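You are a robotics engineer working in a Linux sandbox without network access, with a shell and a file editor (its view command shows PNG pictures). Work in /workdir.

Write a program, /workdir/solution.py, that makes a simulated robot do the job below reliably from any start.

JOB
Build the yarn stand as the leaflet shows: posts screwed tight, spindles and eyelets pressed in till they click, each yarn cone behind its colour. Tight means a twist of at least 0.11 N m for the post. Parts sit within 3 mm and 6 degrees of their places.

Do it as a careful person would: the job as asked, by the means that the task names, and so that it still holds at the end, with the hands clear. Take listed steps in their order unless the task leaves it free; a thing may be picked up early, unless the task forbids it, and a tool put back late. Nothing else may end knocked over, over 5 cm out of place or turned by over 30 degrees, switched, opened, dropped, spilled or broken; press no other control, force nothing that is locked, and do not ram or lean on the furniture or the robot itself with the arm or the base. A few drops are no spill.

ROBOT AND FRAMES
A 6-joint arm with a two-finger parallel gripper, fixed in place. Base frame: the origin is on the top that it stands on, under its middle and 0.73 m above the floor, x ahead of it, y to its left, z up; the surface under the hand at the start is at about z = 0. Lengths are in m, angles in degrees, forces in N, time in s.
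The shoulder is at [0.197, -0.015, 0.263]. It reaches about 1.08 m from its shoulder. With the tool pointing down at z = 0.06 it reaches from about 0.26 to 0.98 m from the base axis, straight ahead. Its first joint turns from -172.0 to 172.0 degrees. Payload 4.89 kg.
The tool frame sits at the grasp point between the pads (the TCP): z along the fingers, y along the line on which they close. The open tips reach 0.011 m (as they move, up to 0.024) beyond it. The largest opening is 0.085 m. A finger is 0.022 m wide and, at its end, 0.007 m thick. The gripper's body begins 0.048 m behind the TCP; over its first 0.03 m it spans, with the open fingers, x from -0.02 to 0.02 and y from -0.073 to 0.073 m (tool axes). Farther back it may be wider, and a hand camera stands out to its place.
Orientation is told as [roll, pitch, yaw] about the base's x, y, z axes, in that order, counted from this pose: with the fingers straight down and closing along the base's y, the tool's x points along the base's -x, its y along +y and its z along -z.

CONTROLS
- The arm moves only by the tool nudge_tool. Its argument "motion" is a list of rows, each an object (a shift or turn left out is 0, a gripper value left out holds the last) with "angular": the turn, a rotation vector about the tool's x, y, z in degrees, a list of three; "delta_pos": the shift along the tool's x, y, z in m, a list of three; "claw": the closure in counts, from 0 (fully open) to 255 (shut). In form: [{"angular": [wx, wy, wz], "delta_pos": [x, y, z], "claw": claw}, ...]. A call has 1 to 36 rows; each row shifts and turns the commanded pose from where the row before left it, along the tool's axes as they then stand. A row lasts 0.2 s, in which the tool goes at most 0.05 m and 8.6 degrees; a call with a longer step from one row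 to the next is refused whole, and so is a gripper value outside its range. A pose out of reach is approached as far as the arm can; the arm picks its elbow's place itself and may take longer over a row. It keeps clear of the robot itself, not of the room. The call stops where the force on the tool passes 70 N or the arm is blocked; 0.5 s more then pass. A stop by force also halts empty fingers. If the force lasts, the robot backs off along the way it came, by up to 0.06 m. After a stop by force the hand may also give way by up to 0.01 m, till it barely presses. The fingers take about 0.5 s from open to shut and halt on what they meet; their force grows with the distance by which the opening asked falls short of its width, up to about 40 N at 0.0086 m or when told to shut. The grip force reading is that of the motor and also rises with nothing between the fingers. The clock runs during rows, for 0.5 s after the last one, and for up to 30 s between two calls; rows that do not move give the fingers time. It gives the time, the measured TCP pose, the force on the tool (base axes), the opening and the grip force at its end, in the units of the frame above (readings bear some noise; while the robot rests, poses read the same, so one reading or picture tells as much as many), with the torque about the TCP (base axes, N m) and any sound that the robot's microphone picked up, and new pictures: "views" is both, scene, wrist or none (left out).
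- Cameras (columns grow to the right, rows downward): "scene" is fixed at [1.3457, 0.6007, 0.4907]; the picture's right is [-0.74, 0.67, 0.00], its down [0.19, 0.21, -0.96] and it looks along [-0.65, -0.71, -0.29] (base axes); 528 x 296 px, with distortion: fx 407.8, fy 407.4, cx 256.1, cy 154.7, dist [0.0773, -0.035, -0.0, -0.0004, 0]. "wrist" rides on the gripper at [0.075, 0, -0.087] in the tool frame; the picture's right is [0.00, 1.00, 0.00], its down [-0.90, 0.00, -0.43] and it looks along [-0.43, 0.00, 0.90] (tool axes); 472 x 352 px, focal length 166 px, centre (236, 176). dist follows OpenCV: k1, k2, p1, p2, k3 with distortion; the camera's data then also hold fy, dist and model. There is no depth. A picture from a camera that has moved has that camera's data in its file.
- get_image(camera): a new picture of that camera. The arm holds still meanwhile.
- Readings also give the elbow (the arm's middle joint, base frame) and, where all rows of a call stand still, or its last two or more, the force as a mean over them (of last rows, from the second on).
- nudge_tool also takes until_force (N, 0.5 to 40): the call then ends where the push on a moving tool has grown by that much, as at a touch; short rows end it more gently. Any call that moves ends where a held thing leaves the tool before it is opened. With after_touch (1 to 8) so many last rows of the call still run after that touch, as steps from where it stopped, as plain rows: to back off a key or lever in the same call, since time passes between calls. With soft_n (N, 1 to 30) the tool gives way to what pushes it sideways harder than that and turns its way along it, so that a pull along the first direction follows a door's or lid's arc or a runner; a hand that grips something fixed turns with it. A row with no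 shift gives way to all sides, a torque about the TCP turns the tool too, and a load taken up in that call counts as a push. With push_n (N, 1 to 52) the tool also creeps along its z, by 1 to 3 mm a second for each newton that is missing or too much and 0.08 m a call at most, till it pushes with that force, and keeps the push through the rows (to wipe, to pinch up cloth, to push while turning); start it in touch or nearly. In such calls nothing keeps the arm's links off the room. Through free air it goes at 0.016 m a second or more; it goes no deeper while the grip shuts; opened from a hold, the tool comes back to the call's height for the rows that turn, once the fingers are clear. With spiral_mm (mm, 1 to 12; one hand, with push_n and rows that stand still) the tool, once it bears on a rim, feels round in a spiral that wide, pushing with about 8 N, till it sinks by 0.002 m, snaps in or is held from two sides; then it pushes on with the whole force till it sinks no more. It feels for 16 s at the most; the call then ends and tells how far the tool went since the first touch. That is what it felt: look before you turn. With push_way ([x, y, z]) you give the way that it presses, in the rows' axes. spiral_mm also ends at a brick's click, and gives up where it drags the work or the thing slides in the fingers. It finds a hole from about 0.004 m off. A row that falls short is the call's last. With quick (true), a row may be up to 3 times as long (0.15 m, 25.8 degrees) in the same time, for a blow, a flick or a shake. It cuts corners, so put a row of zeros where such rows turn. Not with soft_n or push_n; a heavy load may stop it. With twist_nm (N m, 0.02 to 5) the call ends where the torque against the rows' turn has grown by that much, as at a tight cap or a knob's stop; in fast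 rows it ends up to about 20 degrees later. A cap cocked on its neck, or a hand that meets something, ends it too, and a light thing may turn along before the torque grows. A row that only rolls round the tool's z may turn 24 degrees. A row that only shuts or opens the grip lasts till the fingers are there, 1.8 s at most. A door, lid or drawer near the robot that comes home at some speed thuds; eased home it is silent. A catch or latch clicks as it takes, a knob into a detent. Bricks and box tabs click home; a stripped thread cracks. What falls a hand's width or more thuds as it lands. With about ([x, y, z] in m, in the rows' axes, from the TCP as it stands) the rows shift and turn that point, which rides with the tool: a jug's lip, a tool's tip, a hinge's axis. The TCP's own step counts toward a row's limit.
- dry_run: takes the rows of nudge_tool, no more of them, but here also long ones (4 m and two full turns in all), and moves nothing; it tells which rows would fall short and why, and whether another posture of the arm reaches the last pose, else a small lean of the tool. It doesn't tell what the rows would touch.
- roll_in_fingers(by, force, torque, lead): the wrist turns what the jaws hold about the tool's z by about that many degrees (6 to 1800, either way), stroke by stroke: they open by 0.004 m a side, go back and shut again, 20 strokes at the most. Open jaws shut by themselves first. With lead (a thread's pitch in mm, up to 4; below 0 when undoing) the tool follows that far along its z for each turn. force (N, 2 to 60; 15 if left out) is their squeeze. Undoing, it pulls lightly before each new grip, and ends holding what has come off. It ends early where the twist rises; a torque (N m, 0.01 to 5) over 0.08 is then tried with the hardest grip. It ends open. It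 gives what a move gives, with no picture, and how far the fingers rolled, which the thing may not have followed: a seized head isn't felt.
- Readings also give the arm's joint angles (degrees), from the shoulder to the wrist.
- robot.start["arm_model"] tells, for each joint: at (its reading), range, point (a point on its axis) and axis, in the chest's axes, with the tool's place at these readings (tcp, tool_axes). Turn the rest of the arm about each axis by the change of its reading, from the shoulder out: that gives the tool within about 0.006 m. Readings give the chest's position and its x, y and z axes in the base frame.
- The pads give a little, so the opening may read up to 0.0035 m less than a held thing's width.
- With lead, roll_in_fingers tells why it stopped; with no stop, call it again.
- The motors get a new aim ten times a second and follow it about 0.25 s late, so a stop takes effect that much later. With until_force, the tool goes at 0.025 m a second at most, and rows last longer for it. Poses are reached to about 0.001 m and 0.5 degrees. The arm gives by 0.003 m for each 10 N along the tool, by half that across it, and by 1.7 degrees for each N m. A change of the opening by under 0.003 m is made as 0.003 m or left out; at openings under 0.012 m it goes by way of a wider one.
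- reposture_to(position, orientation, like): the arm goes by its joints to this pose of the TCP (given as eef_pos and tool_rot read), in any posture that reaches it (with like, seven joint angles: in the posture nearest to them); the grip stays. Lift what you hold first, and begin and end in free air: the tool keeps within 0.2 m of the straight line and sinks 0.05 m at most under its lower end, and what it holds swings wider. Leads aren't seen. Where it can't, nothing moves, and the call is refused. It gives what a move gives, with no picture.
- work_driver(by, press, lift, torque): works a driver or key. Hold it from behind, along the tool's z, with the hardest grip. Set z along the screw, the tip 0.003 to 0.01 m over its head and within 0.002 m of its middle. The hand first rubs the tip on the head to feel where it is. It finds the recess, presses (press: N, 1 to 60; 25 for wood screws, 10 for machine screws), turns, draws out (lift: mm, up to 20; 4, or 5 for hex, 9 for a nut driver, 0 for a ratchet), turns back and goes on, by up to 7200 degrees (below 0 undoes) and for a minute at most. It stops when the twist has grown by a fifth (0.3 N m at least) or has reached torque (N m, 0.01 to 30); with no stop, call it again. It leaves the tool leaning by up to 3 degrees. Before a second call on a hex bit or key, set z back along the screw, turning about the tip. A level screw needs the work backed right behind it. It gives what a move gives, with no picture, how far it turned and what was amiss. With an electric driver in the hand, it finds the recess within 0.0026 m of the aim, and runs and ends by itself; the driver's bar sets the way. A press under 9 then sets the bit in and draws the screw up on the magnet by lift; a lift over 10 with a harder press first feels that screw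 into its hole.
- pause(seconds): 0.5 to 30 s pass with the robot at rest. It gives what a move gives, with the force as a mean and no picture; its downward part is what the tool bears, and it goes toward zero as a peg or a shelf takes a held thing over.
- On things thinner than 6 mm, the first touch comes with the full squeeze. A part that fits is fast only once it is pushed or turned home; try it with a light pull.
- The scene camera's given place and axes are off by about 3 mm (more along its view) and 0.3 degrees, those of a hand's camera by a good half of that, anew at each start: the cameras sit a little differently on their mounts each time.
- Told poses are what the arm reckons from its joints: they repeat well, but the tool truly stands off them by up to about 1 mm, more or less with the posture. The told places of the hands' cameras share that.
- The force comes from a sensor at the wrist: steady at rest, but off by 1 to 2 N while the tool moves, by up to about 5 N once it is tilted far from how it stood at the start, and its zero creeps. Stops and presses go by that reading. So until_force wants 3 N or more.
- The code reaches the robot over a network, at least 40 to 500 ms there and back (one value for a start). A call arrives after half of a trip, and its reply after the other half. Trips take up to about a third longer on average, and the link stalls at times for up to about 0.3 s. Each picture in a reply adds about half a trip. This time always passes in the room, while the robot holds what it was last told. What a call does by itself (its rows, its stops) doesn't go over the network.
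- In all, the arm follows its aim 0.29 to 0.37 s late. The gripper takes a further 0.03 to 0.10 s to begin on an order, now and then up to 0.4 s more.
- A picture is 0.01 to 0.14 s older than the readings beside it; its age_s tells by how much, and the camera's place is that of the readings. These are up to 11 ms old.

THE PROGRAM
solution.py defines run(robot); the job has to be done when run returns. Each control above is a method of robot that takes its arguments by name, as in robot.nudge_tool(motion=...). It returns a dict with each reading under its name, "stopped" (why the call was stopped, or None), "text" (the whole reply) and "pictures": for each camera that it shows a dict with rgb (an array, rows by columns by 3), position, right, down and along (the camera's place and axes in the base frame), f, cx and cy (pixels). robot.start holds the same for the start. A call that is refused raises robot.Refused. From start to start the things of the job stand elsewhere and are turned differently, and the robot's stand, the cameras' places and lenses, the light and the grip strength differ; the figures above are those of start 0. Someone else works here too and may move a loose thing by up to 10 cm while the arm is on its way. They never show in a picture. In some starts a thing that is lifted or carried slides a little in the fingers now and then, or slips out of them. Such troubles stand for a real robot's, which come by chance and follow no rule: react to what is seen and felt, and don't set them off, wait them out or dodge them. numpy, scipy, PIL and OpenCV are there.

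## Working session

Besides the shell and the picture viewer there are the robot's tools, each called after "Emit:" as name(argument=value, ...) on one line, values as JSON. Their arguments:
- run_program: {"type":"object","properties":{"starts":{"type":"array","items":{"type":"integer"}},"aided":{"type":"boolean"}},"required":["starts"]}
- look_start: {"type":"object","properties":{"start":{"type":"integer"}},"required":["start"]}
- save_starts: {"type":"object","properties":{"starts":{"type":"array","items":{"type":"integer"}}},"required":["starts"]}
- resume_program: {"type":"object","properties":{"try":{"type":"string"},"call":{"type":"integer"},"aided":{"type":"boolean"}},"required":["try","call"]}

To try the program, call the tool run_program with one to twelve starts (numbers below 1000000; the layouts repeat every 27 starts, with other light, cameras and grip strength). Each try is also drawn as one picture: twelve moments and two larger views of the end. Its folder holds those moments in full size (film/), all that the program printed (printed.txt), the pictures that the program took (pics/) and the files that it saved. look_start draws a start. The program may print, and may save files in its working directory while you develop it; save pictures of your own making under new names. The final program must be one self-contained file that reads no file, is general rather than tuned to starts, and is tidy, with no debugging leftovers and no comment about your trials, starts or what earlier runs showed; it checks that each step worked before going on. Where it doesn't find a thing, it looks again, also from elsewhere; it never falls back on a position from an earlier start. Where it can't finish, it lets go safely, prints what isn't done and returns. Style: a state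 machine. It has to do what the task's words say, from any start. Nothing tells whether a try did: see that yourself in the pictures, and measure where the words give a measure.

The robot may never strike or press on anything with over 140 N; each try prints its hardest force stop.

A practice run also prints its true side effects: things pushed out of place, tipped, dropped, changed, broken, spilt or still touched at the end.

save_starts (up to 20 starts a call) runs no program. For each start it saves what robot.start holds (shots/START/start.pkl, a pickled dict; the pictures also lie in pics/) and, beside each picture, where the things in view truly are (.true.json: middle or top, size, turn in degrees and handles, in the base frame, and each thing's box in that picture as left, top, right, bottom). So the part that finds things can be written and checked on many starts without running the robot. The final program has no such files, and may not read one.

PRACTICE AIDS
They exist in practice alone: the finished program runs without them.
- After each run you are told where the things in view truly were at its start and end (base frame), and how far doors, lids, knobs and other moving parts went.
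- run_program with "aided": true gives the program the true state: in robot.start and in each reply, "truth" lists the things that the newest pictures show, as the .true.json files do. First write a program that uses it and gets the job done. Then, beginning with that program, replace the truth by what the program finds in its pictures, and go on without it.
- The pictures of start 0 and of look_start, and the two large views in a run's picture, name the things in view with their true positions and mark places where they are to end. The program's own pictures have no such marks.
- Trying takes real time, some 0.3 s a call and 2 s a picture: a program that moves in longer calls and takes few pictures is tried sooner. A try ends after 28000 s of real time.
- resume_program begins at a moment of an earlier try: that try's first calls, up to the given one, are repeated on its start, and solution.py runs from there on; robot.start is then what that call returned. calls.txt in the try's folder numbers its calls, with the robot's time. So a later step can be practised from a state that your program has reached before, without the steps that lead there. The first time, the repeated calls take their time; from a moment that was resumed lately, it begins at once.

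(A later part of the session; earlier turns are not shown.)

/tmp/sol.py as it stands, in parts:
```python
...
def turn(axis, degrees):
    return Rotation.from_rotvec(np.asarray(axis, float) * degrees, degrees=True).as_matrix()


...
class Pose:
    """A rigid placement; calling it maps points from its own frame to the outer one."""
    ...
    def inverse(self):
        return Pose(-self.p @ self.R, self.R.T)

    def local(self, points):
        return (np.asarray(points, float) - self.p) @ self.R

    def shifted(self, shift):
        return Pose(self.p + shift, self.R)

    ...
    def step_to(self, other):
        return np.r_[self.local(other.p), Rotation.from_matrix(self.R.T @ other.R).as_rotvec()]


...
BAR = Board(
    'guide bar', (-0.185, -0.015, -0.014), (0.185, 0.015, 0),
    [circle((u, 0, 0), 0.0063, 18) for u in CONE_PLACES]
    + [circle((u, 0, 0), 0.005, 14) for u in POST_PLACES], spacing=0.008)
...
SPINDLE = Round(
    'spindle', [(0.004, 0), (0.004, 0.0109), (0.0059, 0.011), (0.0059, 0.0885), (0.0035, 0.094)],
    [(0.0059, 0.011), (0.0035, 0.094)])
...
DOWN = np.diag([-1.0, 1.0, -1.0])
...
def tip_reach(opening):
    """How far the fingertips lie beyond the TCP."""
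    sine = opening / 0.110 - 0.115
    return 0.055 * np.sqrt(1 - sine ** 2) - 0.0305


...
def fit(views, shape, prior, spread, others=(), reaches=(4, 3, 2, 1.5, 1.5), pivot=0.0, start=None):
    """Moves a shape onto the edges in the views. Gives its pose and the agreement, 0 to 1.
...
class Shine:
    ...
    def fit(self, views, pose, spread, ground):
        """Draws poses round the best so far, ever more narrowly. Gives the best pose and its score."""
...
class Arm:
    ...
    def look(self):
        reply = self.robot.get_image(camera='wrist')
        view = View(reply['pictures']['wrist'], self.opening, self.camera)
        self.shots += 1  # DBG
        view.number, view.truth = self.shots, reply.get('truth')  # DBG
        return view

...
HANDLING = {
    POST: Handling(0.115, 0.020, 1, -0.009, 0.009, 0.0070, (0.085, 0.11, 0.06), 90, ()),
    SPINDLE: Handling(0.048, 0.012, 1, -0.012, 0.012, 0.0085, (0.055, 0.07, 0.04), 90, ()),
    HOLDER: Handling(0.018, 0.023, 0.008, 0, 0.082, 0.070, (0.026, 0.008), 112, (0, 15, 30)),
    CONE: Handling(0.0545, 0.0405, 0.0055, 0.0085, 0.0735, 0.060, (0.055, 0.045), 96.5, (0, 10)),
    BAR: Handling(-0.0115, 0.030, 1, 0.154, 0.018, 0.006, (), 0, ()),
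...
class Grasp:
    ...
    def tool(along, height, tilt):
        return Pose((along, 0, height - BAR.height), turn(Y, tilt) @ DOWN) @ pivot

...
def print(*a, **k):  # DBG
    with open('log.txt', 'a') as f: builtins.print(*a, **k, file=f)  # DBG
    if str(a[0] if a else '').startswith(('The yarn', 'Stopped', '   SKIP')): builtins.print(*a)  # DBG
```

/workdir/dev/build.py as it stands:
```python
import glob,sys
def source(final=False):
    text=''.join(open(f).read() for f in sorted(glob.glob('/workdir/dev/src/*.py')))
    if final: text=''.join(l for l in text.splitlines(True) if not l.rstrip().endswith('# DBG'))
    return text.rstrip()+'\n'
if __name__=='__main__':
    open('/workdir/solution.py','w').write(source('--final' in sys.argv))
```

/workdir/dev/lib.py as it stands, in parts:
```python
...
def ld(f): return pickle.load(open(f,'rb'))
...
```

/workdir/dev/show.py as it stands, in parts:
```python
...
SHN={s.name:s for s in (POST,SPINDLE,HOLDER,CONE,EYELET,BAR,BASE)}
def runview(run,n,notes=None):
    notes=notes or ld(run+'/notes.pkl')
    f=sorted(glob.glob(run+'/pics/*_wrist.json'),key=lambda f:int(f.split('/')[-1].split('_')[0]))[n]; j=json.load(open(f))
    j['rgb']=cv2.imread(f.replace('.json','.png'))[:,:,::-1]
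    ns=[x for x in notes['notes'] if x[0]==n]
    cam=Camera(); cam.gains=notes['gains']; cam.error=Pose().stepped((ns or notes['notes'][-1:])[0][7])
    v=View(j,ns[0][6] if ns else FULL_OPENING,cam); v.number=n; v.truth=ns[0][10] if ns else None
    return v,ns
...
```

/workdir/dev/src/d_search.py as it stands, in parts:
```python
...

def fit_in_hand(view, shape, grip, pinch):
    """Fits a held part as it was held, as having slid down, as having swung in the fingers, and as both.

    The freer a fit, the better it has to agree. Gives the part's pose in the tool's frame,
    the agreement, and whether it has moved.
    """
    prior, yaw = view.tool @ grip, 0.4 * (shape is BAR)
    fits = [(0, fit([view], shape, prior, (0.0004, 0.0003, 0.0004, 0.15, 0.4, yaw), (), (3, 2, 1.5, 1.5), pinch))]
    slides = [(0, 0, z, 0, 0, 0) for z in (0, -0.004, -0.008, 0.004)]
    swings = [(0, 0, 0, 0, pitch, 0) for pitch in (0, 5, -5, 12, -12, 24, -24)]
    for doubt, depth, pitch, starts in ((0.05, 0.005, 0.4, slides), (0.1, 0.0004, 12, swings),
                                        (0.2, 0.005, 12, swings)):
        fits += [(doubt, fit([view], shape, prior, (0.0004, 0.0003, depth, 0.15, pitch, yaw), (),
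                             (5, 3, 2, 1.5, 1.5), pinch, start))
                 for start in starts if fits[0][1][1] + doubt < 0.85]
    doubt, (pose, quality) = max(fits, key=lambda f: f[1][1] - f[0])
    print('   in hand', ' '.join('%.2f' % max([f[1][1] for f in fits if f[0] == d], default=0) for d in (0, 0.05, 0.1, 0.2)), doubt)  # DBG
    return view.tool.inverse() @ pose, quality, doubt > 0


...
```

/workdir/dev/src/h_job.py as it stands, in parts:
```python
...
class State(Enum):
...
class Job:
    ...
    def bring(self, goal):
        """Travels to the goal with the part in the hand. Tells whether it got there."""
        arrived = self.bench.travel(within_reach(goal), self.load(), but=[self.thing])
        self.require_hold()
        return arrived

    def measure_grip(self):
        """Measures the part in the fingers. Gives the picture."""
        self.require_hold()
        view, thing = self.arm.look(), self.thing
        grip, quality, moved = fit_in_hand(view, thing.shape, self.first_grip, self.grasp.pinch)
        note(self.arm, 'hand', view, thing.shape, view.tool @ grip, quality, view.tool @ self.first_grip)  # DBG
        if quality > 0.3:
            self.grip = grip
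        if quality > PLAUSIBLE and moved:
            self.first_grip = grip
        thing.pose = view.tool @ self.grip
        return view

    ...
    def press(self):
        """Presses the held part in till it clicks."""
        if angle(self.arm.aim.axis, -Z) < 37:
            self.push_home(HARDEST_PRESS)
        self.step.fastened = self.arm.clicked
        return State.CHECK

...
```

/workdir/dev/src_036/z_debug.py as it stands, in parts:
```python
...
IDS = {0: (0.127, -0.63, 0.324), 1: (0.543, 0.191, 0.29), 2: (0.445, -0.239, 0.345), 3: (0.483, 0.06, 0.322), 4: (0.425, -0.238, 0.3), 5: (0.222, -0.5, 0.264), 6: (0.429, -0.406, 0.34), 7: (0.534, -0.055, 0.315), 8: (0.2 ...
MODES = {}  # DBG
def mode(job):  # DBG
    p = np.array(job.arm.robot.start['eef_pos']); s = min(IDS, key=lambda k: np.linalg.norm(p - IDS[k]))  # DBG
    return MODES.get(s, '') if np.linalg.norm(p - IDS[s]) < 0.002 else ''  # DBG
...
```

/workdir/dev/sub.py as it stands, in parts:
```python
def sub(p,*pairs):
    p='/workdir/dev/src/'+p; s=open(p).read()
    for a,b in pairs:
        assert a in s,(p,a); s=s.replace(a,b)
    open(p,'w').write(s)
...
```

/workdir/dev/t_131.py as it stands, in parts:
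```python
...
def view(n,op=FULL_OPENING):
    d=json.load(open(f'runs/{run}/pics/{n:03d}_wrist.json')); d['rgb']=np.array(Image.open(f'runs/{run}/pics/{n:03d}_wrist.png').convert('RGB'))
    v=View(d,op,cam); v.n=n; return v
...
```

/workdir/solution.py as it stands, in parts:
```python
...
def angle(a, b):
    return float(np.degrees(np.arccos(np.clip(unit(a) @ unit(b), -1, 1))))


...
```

```bash
cd /workdir/dev && python - <<'E'
from sub import sub
sub('d_search.py',
('def fit_in_hand(view, shape, grip, pinch):','def fit_in_hand(views, shape, grip, pinch):'),
('''    prior, yaw = view.tool @ grip, 0.4 * (shape is BAR)
    fits = [(0, fit([view], shape,''','''    tool = views[0].tool
    prior, yaw = tool @ grip, 0.4 * (shape is BAR)
    fits = [(0, fit(views, shape,'''),
('fits += [(doubt, fit([view], shape, prior, (0.0004, 0.0003, depth','fits += [(doubt, fit(views, shape, prior, (0.0004, 0.0003, depth'),
('    return view.tool.inverse() @ pose, quality, doubt > 0','    return tool.inverse() @ pose, quality, doubt > 0'))
sub('h_job.py',
('''        view, thing = self.arm.look(), self.thing
        grip, quality, moved = fit_in_hand(view, thing.shape, self.first_grip, self.grasp.pinch)
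''','''        arm, thing, view = self.arm, self.thing, self.arm.look()
        grip, quality, moved = fit_in_hand([view], thing.shape, self.first_grip, self.grasp.pinch)
        if moved and self.bring(arm.aim.shifted(0.035 * Z)):
            # The background can mislead the fit. From higher up, the part looks the same against another one.
            second = arm.look()
            second.told = view.told
            grip, quality, moved = fit_in_hand([view, second], thing.shape, self.first_grip, self.grasp.pinch)
'''),
('        thing.pose = view.tool @ self.grip\n','        thing.pose = arm.pose @ self.grip\n'))
E
cd .. && cat > dev/t_131d.py <<'E'
from t_131 import *
lib.VERBOSE=False
how=HANDLING[SPINDLE]; pinch=how.tips+0.008
g0=Pose((-0.0061,0,0.0716),turn(Y,-7.5)@DOWN)
rng=np.random.default_rng(0)
for a,b in ((274,276),(276,274),(276,278)):
    bad=0
    for k in range(50):
        op=0.0115+rng.uniform(-0.001,0.001); v,w=view(a,op),view(b,op); w.told=v.told
        g=g0@Pose(rng.normal(0,0.0003,3)*[1,0,1],turn(Y,rng.normal(0,0.3)))
        r,q,m=fit_in_hand([v],SPINDLE,g,pinch)
        if m: r,q,m=fit_in_hand([v,w],SPINDLE,g,pinch)
        if np.linalg.norm(r.p-g.p)>0.002: bad+=1; print((g.step_to(r)*[1000,1000,1000,57,57,57])[[0,2,4]].round(1),q)
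    print(a,b,bad)
from show import runview,SHN
data=ld('dev/handset.pkl')
for d,e in zip(data,data[1:]):
    prior,got=Pose(*d['prior']),Pose(*d['got'])
    if np.linalg.norm(prior.p-got.p)>0.0015 and e['run']==d['run'] and e['n']==d['n']+1:
        v,w=runview(d['run'],d['n'])[0],runview(e['run'],e['n'])[0]; w.told=v.told; shape=SHN[d['shape']]
        pin=prior.local(np.array([0,0,tip_reach(HANDLING[shape].width)-0.008]))[2]
        g,q,m=fit_in_hand([v,w],shape,prior,pin); k=[1000,1000,1000,57.3,57.3,57.3]
        print(d['run'][5:],d['n'],d['shape'],(prior.step_to(got)*k)[[0,2,4]].round(1),'joint',(prior.step_to(g)*k)[[0,2,4]].round(1),'%.2f'%q,m)
E
python dev/t_131d.py
```

```text
base [ 0.4907 -0.329   0.0297] 0.8062756175515524
[-0.2 -2.3  0.1] 0.5526981829803423
274 276 1
[-2.2 -0.   2.2] 0.5700302528620012
276 274 1
276 278 0
030_start31 37 spindle [ 0.1 -5.5 -0. ] joint [ 0.1 -5.5 -0. ] 0.60 True
030_start31 38 spindle [-2.2 -1.3  2.2] joint [ 0.2 -0.  -0.1] 0.61 False
030_start39 62 yarn cone [ 0.  -3.4 -0.1] joint [-0.1 -3.2 -0.1] 0.70 True
030_start44 42 spindle [-3.5 -3.3  3.6] joint [-0.2 -0.   0.2] 0.43 False
030_start44 133 cone holder [ 0.1 -3.4 -0. ] joint [ 0.2 -3.5 -0. ] 0.60 True
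030_start44 177 eyelet [-0.2  1.7  0. ] joint [ 0.5  0.6 -0.1] 0.67 False
033_start56 86 yarn cone [ 0.4 -2.1 -0.3] joint [ 0.2 -1.2 -0.7] 0.77 False
033_start64 28 spindle [-0.  -6.2  0. ] joint [-0. -0. -0.] 0.58 False
033_start64 29 spindle [0. 6. 0.] joint [-0.1 -0.1  0. ] 0.54 False
033_start64 39 spindle [-0.2  1.5  0.1] joint [0.1 0.4 0.4] 0.64 False
033_start67 42 spindle [-4.7 -3.   4.8] joint [-0.   0.1  0.1] 0.62 False
033_start67 43 spindle [ 22.8   4.2 -24. ] joint [ 4.2  2.6 -4. ] 0.70 True
033_start79 53 cone holder [ 0.  -4.9  0. ] joint [ 0.1 -5.   0.1] 0.69 True
033_start79 117 guide bar [ 0.5 -1.8 -0.1] joint [ 0.6 -1.9 -0. ] 0.81 True
035_start101 117 eyelet [-0.  -2.6  0. ] joint [-1.  -0.6  0.1] 0.72 False
035_start104 134 eyelet [-0.   1.8  0.1] joint [0.7 0.6 0.1] 0.75 False
035_start89 98 eyelet [-0.1  2.  -0. ] joint [ 0.7  0.7 -0.1] 0.74 False
021_start5 28 spindle [ 0.1 -6.2 -0.1] joint [ 0.2  0.1 -0.1] 0.65 False
021_start5 29 spindle [ 0.1  6.5 -0.1] joint [ 0.1  6.5 -0.1] 0.65 True
021_start17 49 eyelet [-0.1  2.1  0. ] joint [ 0.7  0.6 -0.1] 0.73 False
021_start9 106 eyelet [-0.1  3.2  0. ] joint [-0.2  3.3  0. ] 0.85 True
021_start9 115 eyelet [-0.   1.9  0.1] joint [0.7 0.7 0. ] 0.79 False
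021_start23 84 eyelet [-0.1  2.2 -0. ] joint [ 0.7  0.6 -0. ] 0.75 False
021_start23 94 eyelet [-0.1  2.1  0. ] joint [ 0.7  0.6 -0. ] 0.79 False
021_start24 92 cone holder [-0.2 -5.8  0. ] joint [-0.2 -5.7  0. ] 0.76 True
021_start24 323 eyelet [-0.1  1.7 -0. ] joint [ 0.4  0.4 -0.1] 0.69 False
021_start3 390 eyelet [-1.6  1.2  5.4] joint [-0.9  0.4  4.7] 0.76 True
021_start0 12 post [ 0.  -3.7 -0.1] joint [ 0.1 -3.6 -0.1] 0.86 True
021_start4 17 post [ 1.1 -1.7 -0.5] joint [ 1.1 -0.7 -0.7] 0.82 False
```

```bash
cd /workdir && grep -n -A22 "#117 hand" runs/035_start101/log.txt | cut -c1-170; echo ----; grep -n -A16 "#134 hand" runs/035_start104/log.txt | cut -c1-170; echo; grep -n -A16 "#86 hand" runs/033_start56/log.txt | cut -c1-170; python dev/build.py && python dev/lint.py | grep -E "UNDEF|long|globals"
```

```text
678:   #117 hand eyelet q 0.61 [-0.04 -0.01 -2.58 -0.    0.03 -0.  ]  
679-   #117 base base q 0.76 [ 0.19 -0.17  0.    0.   -0.   -0.  ]  
680-   #117 built in guide bar q 0.77 [ 0.05  0.21  0.    0.   -0.   -0.03]  
681-1081.1 INSERT 
682-   in hand 0.73 0.75 0.75 0
683-   #118 hand eyelet q 0.73 [ 0.04 -0.05  0.1   0.    0.02 -0.  ]  
684-   #118 base base q 0.81 [-0.26  0.33 -0.    0.    0.   -0.14]  
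685-   #118 built in guide bar q 0.74 [-0.02  0.1  -0.03  0.   -0.02  0.  ]  
686-   line up [-0.39  0.6 ]   line up [0.31 0.  ]   line up [-0.59 -0.5 ]
687-   probe [0. 0.] height 0.6 miss [-0.69 -0.2 ] [-0.2  0.5  0.4]
688-1091.4 PRESS 
689-   press 4.0 z -0.2 [-1.7  1.8  9.7] False
690-   press 6.5 z -0.3 [-1.   1.9 14.1] False
691-   ! 1095.9 snap None
692-   press 9.0 z -1.3 [-1.5  3.8 17.4] True
693-1097.3 CHECK 
694-   #119 base base q 0.84 [ 0.73  0.02 -0.   -0.    0.    0.01]  
695-   #119 check eyelet q 0.74 [-0.14 -0.1   1.18  0.17 -0.27  0.  ]  
696-1100.7 NEXT_STEP 
697-1100.7 FINISH 
698-The yarn stand is built.
699-   route 1+1 rows of 2, room 0.040 ends 0.012
----
749:   #134 hand eyelet q 0.71 [-0.02 -0.05  1.81  0.01  0.1  -0.  ]  
750-   #134 base base q 0.81 [-0.26 -0.22  0.   -0.    0.   -0.03]  
751-   #134 built in guide bar q 0.67 [ 0.33  0.12  0.02 -0.    0.01  0.08]  
752- 948.7 INSERT 
753-   in hand 0.74 0.74 0.80 0
754-   #135 hand eyelet q 0.74 [-0.04  0.03 -0.05  0.    0.13 -0.  ]  
755-   #135 base base q 0.78 [ 2.09  0.45 -0.   -0.    0.    0.11]  
756-   #135 built in guide bar q 0.69 [-1.35 -0.19 -0.03 -0.   -0.01 -0.07]  
757-   line up [ 0.63 -0.42]   line up [-0.97 -0.12]   line up [ 0.53 -0.12]
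758-   probe [0. 0.] height 3.3 miss [0.23 0.08] [ 0.  -0.1 -0.3]
759- 956.3 PRESS 
760-   press 4.0 z -0.3 [-0.3  1.4  7.5] False
761-   press 6.5 z -0.5 [-0.9  2.8 12.3] False
762-   press 9.0 z -0.7 [-0.7  2.3 19.8] False
763-   press 11.5 z -0.9 [-1.7  3.9 25.2] False
764-   ! 962.0 snap None
765-   press 14.0 z -2.1 [-1.7  4.9 27.4] True

479:   #86 hand yarn cone q 0.77 [ 0.44  0.12 -2.13  0.06 -0.28 -0.  ]  
480-   #86 base base q 0.92 [ 0.02 -0.22 -0.   -0.    0.   -0.04]  
481- 680.9 INSERT 
482-   in hand 0.76 0.76 0.00 0
483-   #87 hand yarn cone q 0.76 [ 0.19  0.02  0.03  0.04 -0.13  0.  ]  
484-   #87 base base q 0.92 [ 0.42  0.42 -0.    0.    0.    0.02]  
485-   line up [ 0.24 -0.17]   line up [-0.37  0.52]   line up [ 0.13 -0.58]
486-   probe [0. 0.] height 53.2 miss [-0.27 -0.08] [0.3 0.  0.5]
487- 689.1 LOWER 
488-   lowered height 0.4 [-0.4 -0.2  1.1] [ 0.02 -0.08  0.04]
489- 693.4 CHECK 
490-   #88 base base q 0.92 [-0.14 -0.24  0.   -0.   -0.    0.02]  
491-   #88 check yarn cone q 0.78 [-0.71 -0.4   0.62 -0.14 -0.82 -0.  ]  
492- 696.0 NEXT_STEP 
493-   route 2+2 rows of 8, room 0.031 ends 0.012
494- 699.4 CHECK 
495-   #90 base base q 0.85 [-1.82  0.2  -0.    0.   -0.    0.  ]  
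unused globals ['run']
long lines []
```

```bash
cd /workdir/dev && python - <<'E'
from sub import sub
sub('h_job.py',('''        if angle(self.arm.aim.axis, -Z) < 37:
''','''        if 't' in mode(self): return State.CHECK  # DBG
        if angle(self.arm.aim.axis, -Z) < 37:
'''))
sub('z_debug.py',('MODES = {}  # DBG',"MODES = {4: 'psbet', 3: 'psbet', 23: 'psbet', 9: 'psbet'}  # DBG"))
E
cd .. && python dev/build.py
```

```text
(no output)
```

Emit:
run_program(starts=[3,4,9,131], aided=true)

```text
start 3: the program ran to its end; ended at 764 s after 493 calls; force stops 0; side effects: none; picture: runs/039_start3/film.png
truly, at the start (base frame, m): cone holder middle [0.238, -0.416, 0.019], turned -124.0 degrees; yarn cone middle [0.965, -0.392, 0.051], turned 180.0 degrees; cone holder middle [0.482, -0.137, 0.019], turned 2.0 degrees; yarn cone middle [0.88, -0.292, 0.051], turned 180.0 degrees; cone holder middle [0.377, -0.551, 0.019], turned 106.0 degrees; yarn cone middle [0.88, -0.392, 0.051], turned 180.0 degrees; cone holder middle [0.385, -0.467, 0.027], turned -177.0 degrees; yarn cone middle [0.965, -0.292, 0.051], turned 180.0 degrees; guide bar middle [0.635, -0.207, 0.015], turned 180.0 degrees; post middle [0.79, -0.437, 0.095], turned 180.0 degrees; post middle [0.72, -0.437, 0.095], turned 180.0 degrees; cone spindle middle [0.395, -0.222, 0.057], turned 180.0 degrees; cone spindle middle [0.395, -0.292, 0.057], turned 180.0 degrees; cone spindle middle [0.335, -0.222, 0.057], turned 180.0 degrees; cone spindle middle [0.335, -0.292, 0.057], turned 180.0 degrees; eyelet middle [0.985, -0.21, 0.02], turned 180.0 degrees
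truly, at the end (base frame, m): cone holder middle [0.238, -0.416, 0.019], turned -124.0 degrees; yarn cone middle [0.965, -0.393, 0.051], turned 180.0 degrees; cone holder middle [0.482, -0.137, 0.019], turned 2.0 degrees; yarn cone middle [0.88, -0.293, 0.051], turned 180.0 degrees; cone holder middle [0.377, -0.551, 0.019], turned 106.0 degrees; yarn cone middle [0.88, -0.393, 0.051], turned 180.0 degrees; cone holder middle [0.385, -0.467, 0.027], turned -177.0 degrees; yarn cone middle [0.965, -0.293, 0.051], turned 180.0 degrees; guide bar middle [0.642, -0.331, 0.177], turned -180.0 degrees; post middle [0.473, -0.33, 0.105], turned 173.0 degrees; post middle [0.809, -0.33, 0.105], turned -165.0 degrees; cone spindle middle [0.536, -0.33, 0.065], turned -140.0 degrees; cone spindle middle [0.746, -0.33, 0.065], turned -110.0 degrees; cone spindle middle [0.606, -0.33, 0.065], turned -161.0 degrees; cone spindle middle [0.676, -0.33, 0.065], turned -130.0 degrees; eyelet middle [0.537, -0.331, 0.185], turned 140.0 degrees
The yarn stand is built.

start 4: the program ran to its end; ended at 699 s after 495 calls; force stops 0; side effects: none; picture: runs/039_start4/film.png
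truly, at the start (base frame, m): cone holder middle [0.492, -0.135, 0.024], turned -81.0 degrees; yarn cone middle [0.723, -0.712, 0.051], turned 135.0 degrees; cone holder middle [0.145, -0.45, 0.019], turned -161.0 degrees; yarn cone middle [0.734, -0.581, 0.051], turned 135.0 degrees; cone holder middle [0.346, -0.395, 0.027], turned -63.0 degrees; yarn cone middle [0.663, -0.652, 0.051], turned 135.0 degrees; cone holder middle [0.303, -0.162, 0.027], turned -11.0 degrees; yarn cone middle [0.794, -0.641, 0.051], turned 135.0 degrees; guide bar middle [0.633, -0.342, 0.015], turned 133.0 degrees; post middle [0.568, -0.62, 0.095], turned 135.0 degrees; post middle [0.518, -0.571, 0.095], turned 135.0 degrees; cone spindle middle [0.441, -0.189, 0.057], turned 135.0 degrees; cone spindle middle [0.391, -0.238, 0.057], turned 135.0 degrees; cone spindle middle [0.398, -0.146, 0.057], turned 135.0 degrees; cone spindle middle [0.349, -0.196, 0.057], turned 135.0 degrees; eyelet middle [0.866, -0.598, 0.02], turned 135.0 degrees
truly, at the end (base frame, m): cone holder middle [0.492, -0.135, 0.024], turned -82.0 degrees; yarn cone middle [0.723, -0.712, 0.051], turned 135.0 degrees; cone holder middle [0.145, -0.45, 0.019], turned -161.0 degrees; yarn cone middle [0.734, -0.581, 0.051], turned 135.0 degrees; cone holder middle [0.346, -0.395, 0.027], turned -63.0 degrees; yarn cone middle [0.663, -0.652, 0.051], turned 135.0 degrees; cone holder middle [0.303, -0.162, 0.027], turned -11.0 degrees; yarn cone middle [0.794, -0.641, 0.051], turned 135.0 degrees; guide bar middle [0.539, -0.438, 0.177], turned 135.0 degrees; post middle [0.42, -0.319, 0.105], turned 134.0 degrees; post middle [0.657, -0.557, 0.105], turned 145.0 degrees; cone spindle middle [0.464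, -0.363, 0.065], turned 160.0 degrees; cone spindle middle [0.613, -0.512, 0.065], turned 130.0 degrees; cone spindle middle [0.514, -0.413, 0.065], turned 120.0 degrees; cone spindle middle [0.563, -0.463, 0.065], turned 111.0 degrees; eyelet middle [0.465, -0.363, 0.185], turned -170.0 degrees
The yarn stand is built.

start 9: the program ran to its end; ended at 725 s after 516 calls; force stops 0; side effects: none; picture: runs/039_start9/film.png
truly, at the start (base frame, m): cone holder middle [0.286, -0.381, 0.027], turned -164.0 degrees; yarn cone middle [0.865, -0.342, 0.051], turned -180.0 degrees; cone holder middle [0.102, -0.246, 0.019], turned 67.0 degrees; yarn cone middle [0.78, -0.242, 0.051], turned -180.0 degrees; cone holder middle [0.564, -0.406, 0.027], turned 6.0 degrees; yarn cone middle [0.78, -0.342, 0.051], turned -180.0 degrees; cone holder middle [0.24, -0.491, 0.019], turned -97.0 degrees; yarn cone middle [0.865, -0.242, 0.051], turned -180.0 degrees; guide bar middle [0.513, -0.143, 0.015], turned -12.0 degrees; post middle [0.69, -0.387, 0.095], turned -180.0 degrees; post middle [0.62, -0.387, 0.095], turned -180.0 degrees; cone spindle middle [0.295, -0.172, 0.057], turned -180.0 degrees; cone spindle middle [0.295, -0.242, 0.057], turned -180.0 degrees; cone spindle middle [0.235, -0.172, 0.057], turned -180.0 degrees; cone spindle middle [0.235, -0.242, 0.057], turned -180.0 degrees; eyelet middle [0.885, -0.16, 0.02], turned -180.0 degrees
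truly, at the end (base frame, m): cone holder middle [0.286, -0.381, 0.027], turned -164.0 degrees; yarn cone middle [0.865, -0.342, 0.051], turned 180.0 degrees; cone holder middle [0.102, -0.246, 0.019], turned 67.0 degrees; yarn cone middle [0.78, -0.242, 0.051], turned 180.0 degrees; cone holder middle [0.564, -0.406, 0.027], turned 6.0 degrees; yarn cone middle [0.78, -0.342, 0.051], turned 180.0 degrees; cone holder middle [0.24, -0.491, 0.019], turned -97.0 degrees; yarn cone middle [0.865, -0.242, 0.051], turned 180.0 degrees; guide bar middle [0.538, -0.282, 0.177], turned 0.0 degrees; post middle [0.37, -0.281, 0.105], turned 167.0 degrees; post middle [0.706, -0.281, 0.105], turned -166.0 degrees; cone spindle middle [0.433, -0.281, 0.065], turned -109.0 degrees; cone spindle middle [0.643, -0.281, 0.065], turned -109.0 degrees; cone spindle middle [0.503, -0.281, 0.065], turned -130.0 degrees; cone spindle middle [0.573, -0.281, 0.065], turned -139.0 degrees; eyelet middle [0.433, -0.282, 0.185], turned 141.0 degrees
The yarn stand is built.

start 131: the program ran to its end; ended at 1169 s after 699 calls; force stops 0; side effects: none; picture: runs/039_start131/film.png
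truly, at the start (base frame, m): cone holder middle [0.23, -0.561, 0.019], turned -29.0 degrees; yarn cone middle [0.815, -0.392, 0.051], turned -180.0 degrees; cone holder middle [0.396, -0.43, 0.027], turned -124.0 degrees; yarn cone middle [0.73, -0.292, 0.051], turned -180.0 degrees; cone holder middle [0.169, -0.421, 0.027], turned -80.0 degrees; yarn cone middle [0.73, -0.392, 0.051], turned -180.0 degrees; cone holder middle [0.213, -0.643, 0.019], turned -171.0 degrees; yarn cone middle [0.815, -0.292, 0.051], turned -180.0 degrees; guide bar middle [0.485, -0.207, 0.015], turned -180.0 degrees; post middle [0.64, -0.437, 0.095], turned -180.0 degrees; post middle [0.57, -0.437, 0.095], turned -180.0 degrees; cone spindle middle [0.245, -0.222, 0.057], turned -180.0 degrees; cone spindle middle [0.245, -0.292, 0.057], turned -180.0 degrees; cone spindle middle [0.185, -0.222, 0.057], turned -180.0 degrees; cone spindle middle [0.185, -0.292, 0.057], turned -180.0 degrees; eyelet middle [0.835, -0.21, 0.02], turned -180.0 degrees
truly, at the end (base frame, m): cone holder middle [0.526, -0.331, 0.049], turned 6.0 degrees; yarn cone middle [0.596, -0.33, 0.081], turned -103.0 degrees; cone holder middle [0.596, -0.33, 0.049], turned -122.0 degrees; yarn cone middle [0.525, -0.33, 0.081], turned -170.0 degrees; cone holder middle [0.386, -0.33, 0.049], turned -40.0 degrees; yarn cone middle [0.456, -0.329, 0.081], turned 177.0 degrees; cone holder middle [0.456, -0.33, 0.049], turned 120.0 degrees; yarn cone middle [0.387, -0.33, 0.081], turned 120.0 degrees; guide bar middle [0.491, -0.331, 0.177], turned 180.0 degrees; post middle [0.323, -0.33, 0.105], turned 165.0 degrees; post middle [0.659, -0.331, 0.105], turned -167.0 degrees; eyelet middle [0.386, -0.331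, 0.185], turned 156.0 degrees; eyelet middle [0.456, -0.331, 0.185], turned 180.0 degrees; eyelet middle [0.526, -0.331, 0.185], turned 180.0 degrees; eyelet middle [0.596, -0.331, 0.185], turned -180.0 degrees; stand base middle [0.491, -0.318, 0.019], turned 180.0 degrees
The yarn stand is built.
```

```bash
cd /workdir && ls dev dev/src runs | head -150 && cat dev/src/z_debug.py
```

```text
dev:
armprobe.py
base.py
build.py
cal0.npy
cal0.py
cals.pkl
dropdata.py
e1.py
e10.py
e2.py
e3.py
e4.py
e5.py
e6.py
e7.py
e8.py
e9.py
exdata.py
exp_play.py
final_036.py
geo.py
handbench_spindle.pkl
handset.pkl
kitframe.py
lg.sh
lib.py
lint.py
m0.png
m1.png
m2.png
mont.py
pole.py
room.py
room2.py
selfprobe.py
selfprobe2.py
selfprobe3.py
show.py
spgt.pkl
src
src_015
src_016
src_017
src_018
src_019
src_021
src_030
src_030b
src_033
src_033b
src_035
src_036
sub.py
t_131.py
t_131b.py
t_131c.py
t_131d.py
t_a1.py
t_a2.py
t_a3.py
t_a4.py
t_b1.py
t_b2.py
t_b3.py
t_bar.py
t_barside.py
t_base.py
t_cal.py
t_close.py
t_col.py
t_cone113.py
t_cones.py
t_cov.py
t_dropview.py
t_err.py
t_eye.py
t_face.py
t_face2.py
t_face3.py
t_face4.py
t_far.py
t_find.py
t_first.py
t_flip.py
t_fplan.py
t_handbench.py
t_handcmp.py
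t_handeval.py
t_handset.py
t_handstats.py
t_hold.py
t_ins.py
t_mask.py
t_mat.py
t_misc.py
t_misc2.py
t_plan.py
t_plan2.py
t_refit.py
t_self.py
t_self2.py
t_shape.py
t_shove.py
t_sp.py
t_sp2.py
t_sp3.py
t_ver.py
t_ver2.py
t_w13.py
t_wide.py
truths.txt
v.png
v2.png
view.py

dev/src:
a_geometry.py
b_shapes.py
c_vision.py
d_search.py
d_strays.py
e_arm.py
f_plan.py
g_bench.py
h_job.py
z_debug.py

runs:
002_start1
004_start0
005_start0
006_start0
007_start0
008_start0
009_start0
010_start0
011_start0
012_start0
013_start1
013_start17
013_start18
013_start20
013_start4
013_start5
013_start6
013_start9
014_start1
014_start17
014_start6
# DBG
# DBG
np.set_printoptions(precision=2, suppress=True, linewidth=200)  # DBG
NOTES = []  # DBG
def note(arm, label, view, shape, pose, quality, prior=None):  # DBG
    if pose is None: return print('  ', label, 'nothing')  # DBG
    d = (prior or pose).step_to(pose) * [1000, 1000, 1000, 57.3, 57.3, 57.3]  # DBG
    true = [np.array(t['centre']) for t in view.truth or [] if t['name'].endswith(shape.name)]  # DBG
    mid = pose(Z * shape.height / 2 * (1 if isinstance(shape, Round) else -1))  # DBG
    err = min(((mid - t) * 1000 for t in true), key=np.linalg.norm, default='')  # DBG
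    print(f'   #{view.number} {label} {shape.name} q {quality:.2f}', d, 'err' * len(true[:1]), err)  # DBG
    NOTES.append((view.number, label, shape.name, pose.p, pose.R, quality, view.opening, Pose().step_to(arm.camera.error), (prior or pose).p, (prior or pose).R, view.truth))  # DBG
def save_notes(job):  # DBG
    pickle.dump({'notes': NOTES, 'gains': job.arm.camera.gains}, open('notes.pkl', 'wb'))  # DBG
IDS = {0: (0.127, -0.63, 0.324), 1: (0.543, 0.191, 0.29), 2: (0.445, -0.239, 0.345), 3: (0.483, 0.06, 0.322), 4: (0.425, -0.238, 0.3), 5: (0.222, -0.5, 0.264), 6: (0.429, -0.406, 0.34), 7: (0.534, -0.055, 0.315), 8: (0.295, -0.538, 0.26), 9: (0.513, -0.251, 0.317), 10: (0.168, -0.516, 0.328), 11: (0.516, -0.32, 0.337), 12: (0.13, -0.527, 0.294), 13: (0.588, 0.057, 0.311), 14: (0.485, -0.202, 0.304), 15: (0.554, -0.264, 0.35), 16: (0.448, 0.056, 0.335), 17: (0.438, -0.082, 0.318), 18: (0.443, -0.461, 0.297), 19: (0.235, -0.484, 0.325), 20: (0.512, -0.333, 0.292), 21: (0.43, -0.105, 0.276), 22: (0.253, -0.53, 0.309), 23: (0.511, -0.335, 0.352), 24: (0.574, -0.036, 0.333), 25: (0.49, -0.085, 0.32), 26: (0.32, -0.289, 0.312)}  # DBG
MODES = {4: 'psbet', 3: 'psbet', 23: 'psbet', 9: 'psbet'}  # DBG
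def mode(job):  # DBG
    p = np.array(job.arm.robot.start['eef_pos']); s = min(IDS, key=lambda k: np.linalg.norm(p - IDS[k]))  # DBG
    return MODES.get(s, '') if np.linalg.norm(p - IDS[s]) < 0.002 else ''  # DBG
RNG = np.random.default_rng(int(__import__('time').time() * 1e6) % 2 ** 31)  # DBG
LETTER = {POST: 'p', SPINDLE: 's', HOLDER: 'h', CONE: 'c', BAR: 'b', EYELET: 'e'}  # DBG
def debug_steps(job):  # DBG
    m = mode(job)  # DBG
    return [s for s in job.steps if not m or LETTER[s.shape] in m.lower()]  # DBG
FLUNG = []  # DBG
def debug_state(job, state):  # DBG
    arm, bench, thing = job.arm, job.bench, job.thing  # DBG
    if state is State.CARRY and LETTER[thing.shape].upper() in mode(job) and FLUNG.count(job.step) < (3 if thing.shape is BAR else 1):  # DBG
        FLUNG.append(job.step); seat = bench.base @ job.step.seat  # DBG
        spin = plan_placing(seat, thing.shape, job.grip, job.grasp.opening, job.obstacles_at_seat(), arm.roll) or Pose()  # DBG
        route = plan_route(arm.aim, within_reach((seat @ spin @ job.grip.inverse()).shifted(0.11 * Z)), job.load(), bench.obstacles(thing))  # DBG
        n = int(RNG.integers(6, 12) + 3 * (thing.shape is BAR))  # DBG
        if route:  # DBG
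            rows = rows_through([arm.aim] + route[:n])  # DBG
            rows[-2]['claw'] = arm.claw(job.grasp.width + 0.012)  # DBG
            arm.read(arm.robot.nudge_tool(motion=rows)); arm.aim = arm.pose  # DBG
            arm.grip(job.grasp.width + 0.012); arm.rest()  # DBG
            print('   FLUNG after', n, 'of', len(route), 'at', (arm.pose @ job.grip).p * 1000)  # DBG
            arm.lost_hold = True; job.require_hold()  # DBG
    return state  # DBG
UP = []  # DBG
def debug_upturned(bench):  # DBG
    if 'u' in mode(bench) and not UP:  # DBG
        UP.append(1); return True  # DBG
def debug_skip(job):  # DBG
    if True: return False  # DBG
    bad = job.steps[0]; job.steps = [s for s in job.steps if s is not bad]  # DBG
    print('   SKIPPED', bad)  # DBG
    gone = {POST: (BAR, EYELET), BAR: (EYELET,)}.get(bad.shape, ())  # DBG
    same = {SPINDLE: (HOLDER, CONE), HOLDER: (CONE,)}.get(bad.shape, ())  # DBG
    job.steps = [s for s in job.steps if s.shape not in gone and not (s.shape in same and s.place == bad.place)]  # DBG
    return True  # DBG
import builtins  # DBG
def print(*a, **k):  # DBG
    with open('log.txt', 'a') as f: builtins.print(*a, **k, file=f)  # DBG
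    if str(a[0] if a else '').startswith(('The yarn', 'Stopped', '   SKIP')): builtins.print(*a)  # DBG
```

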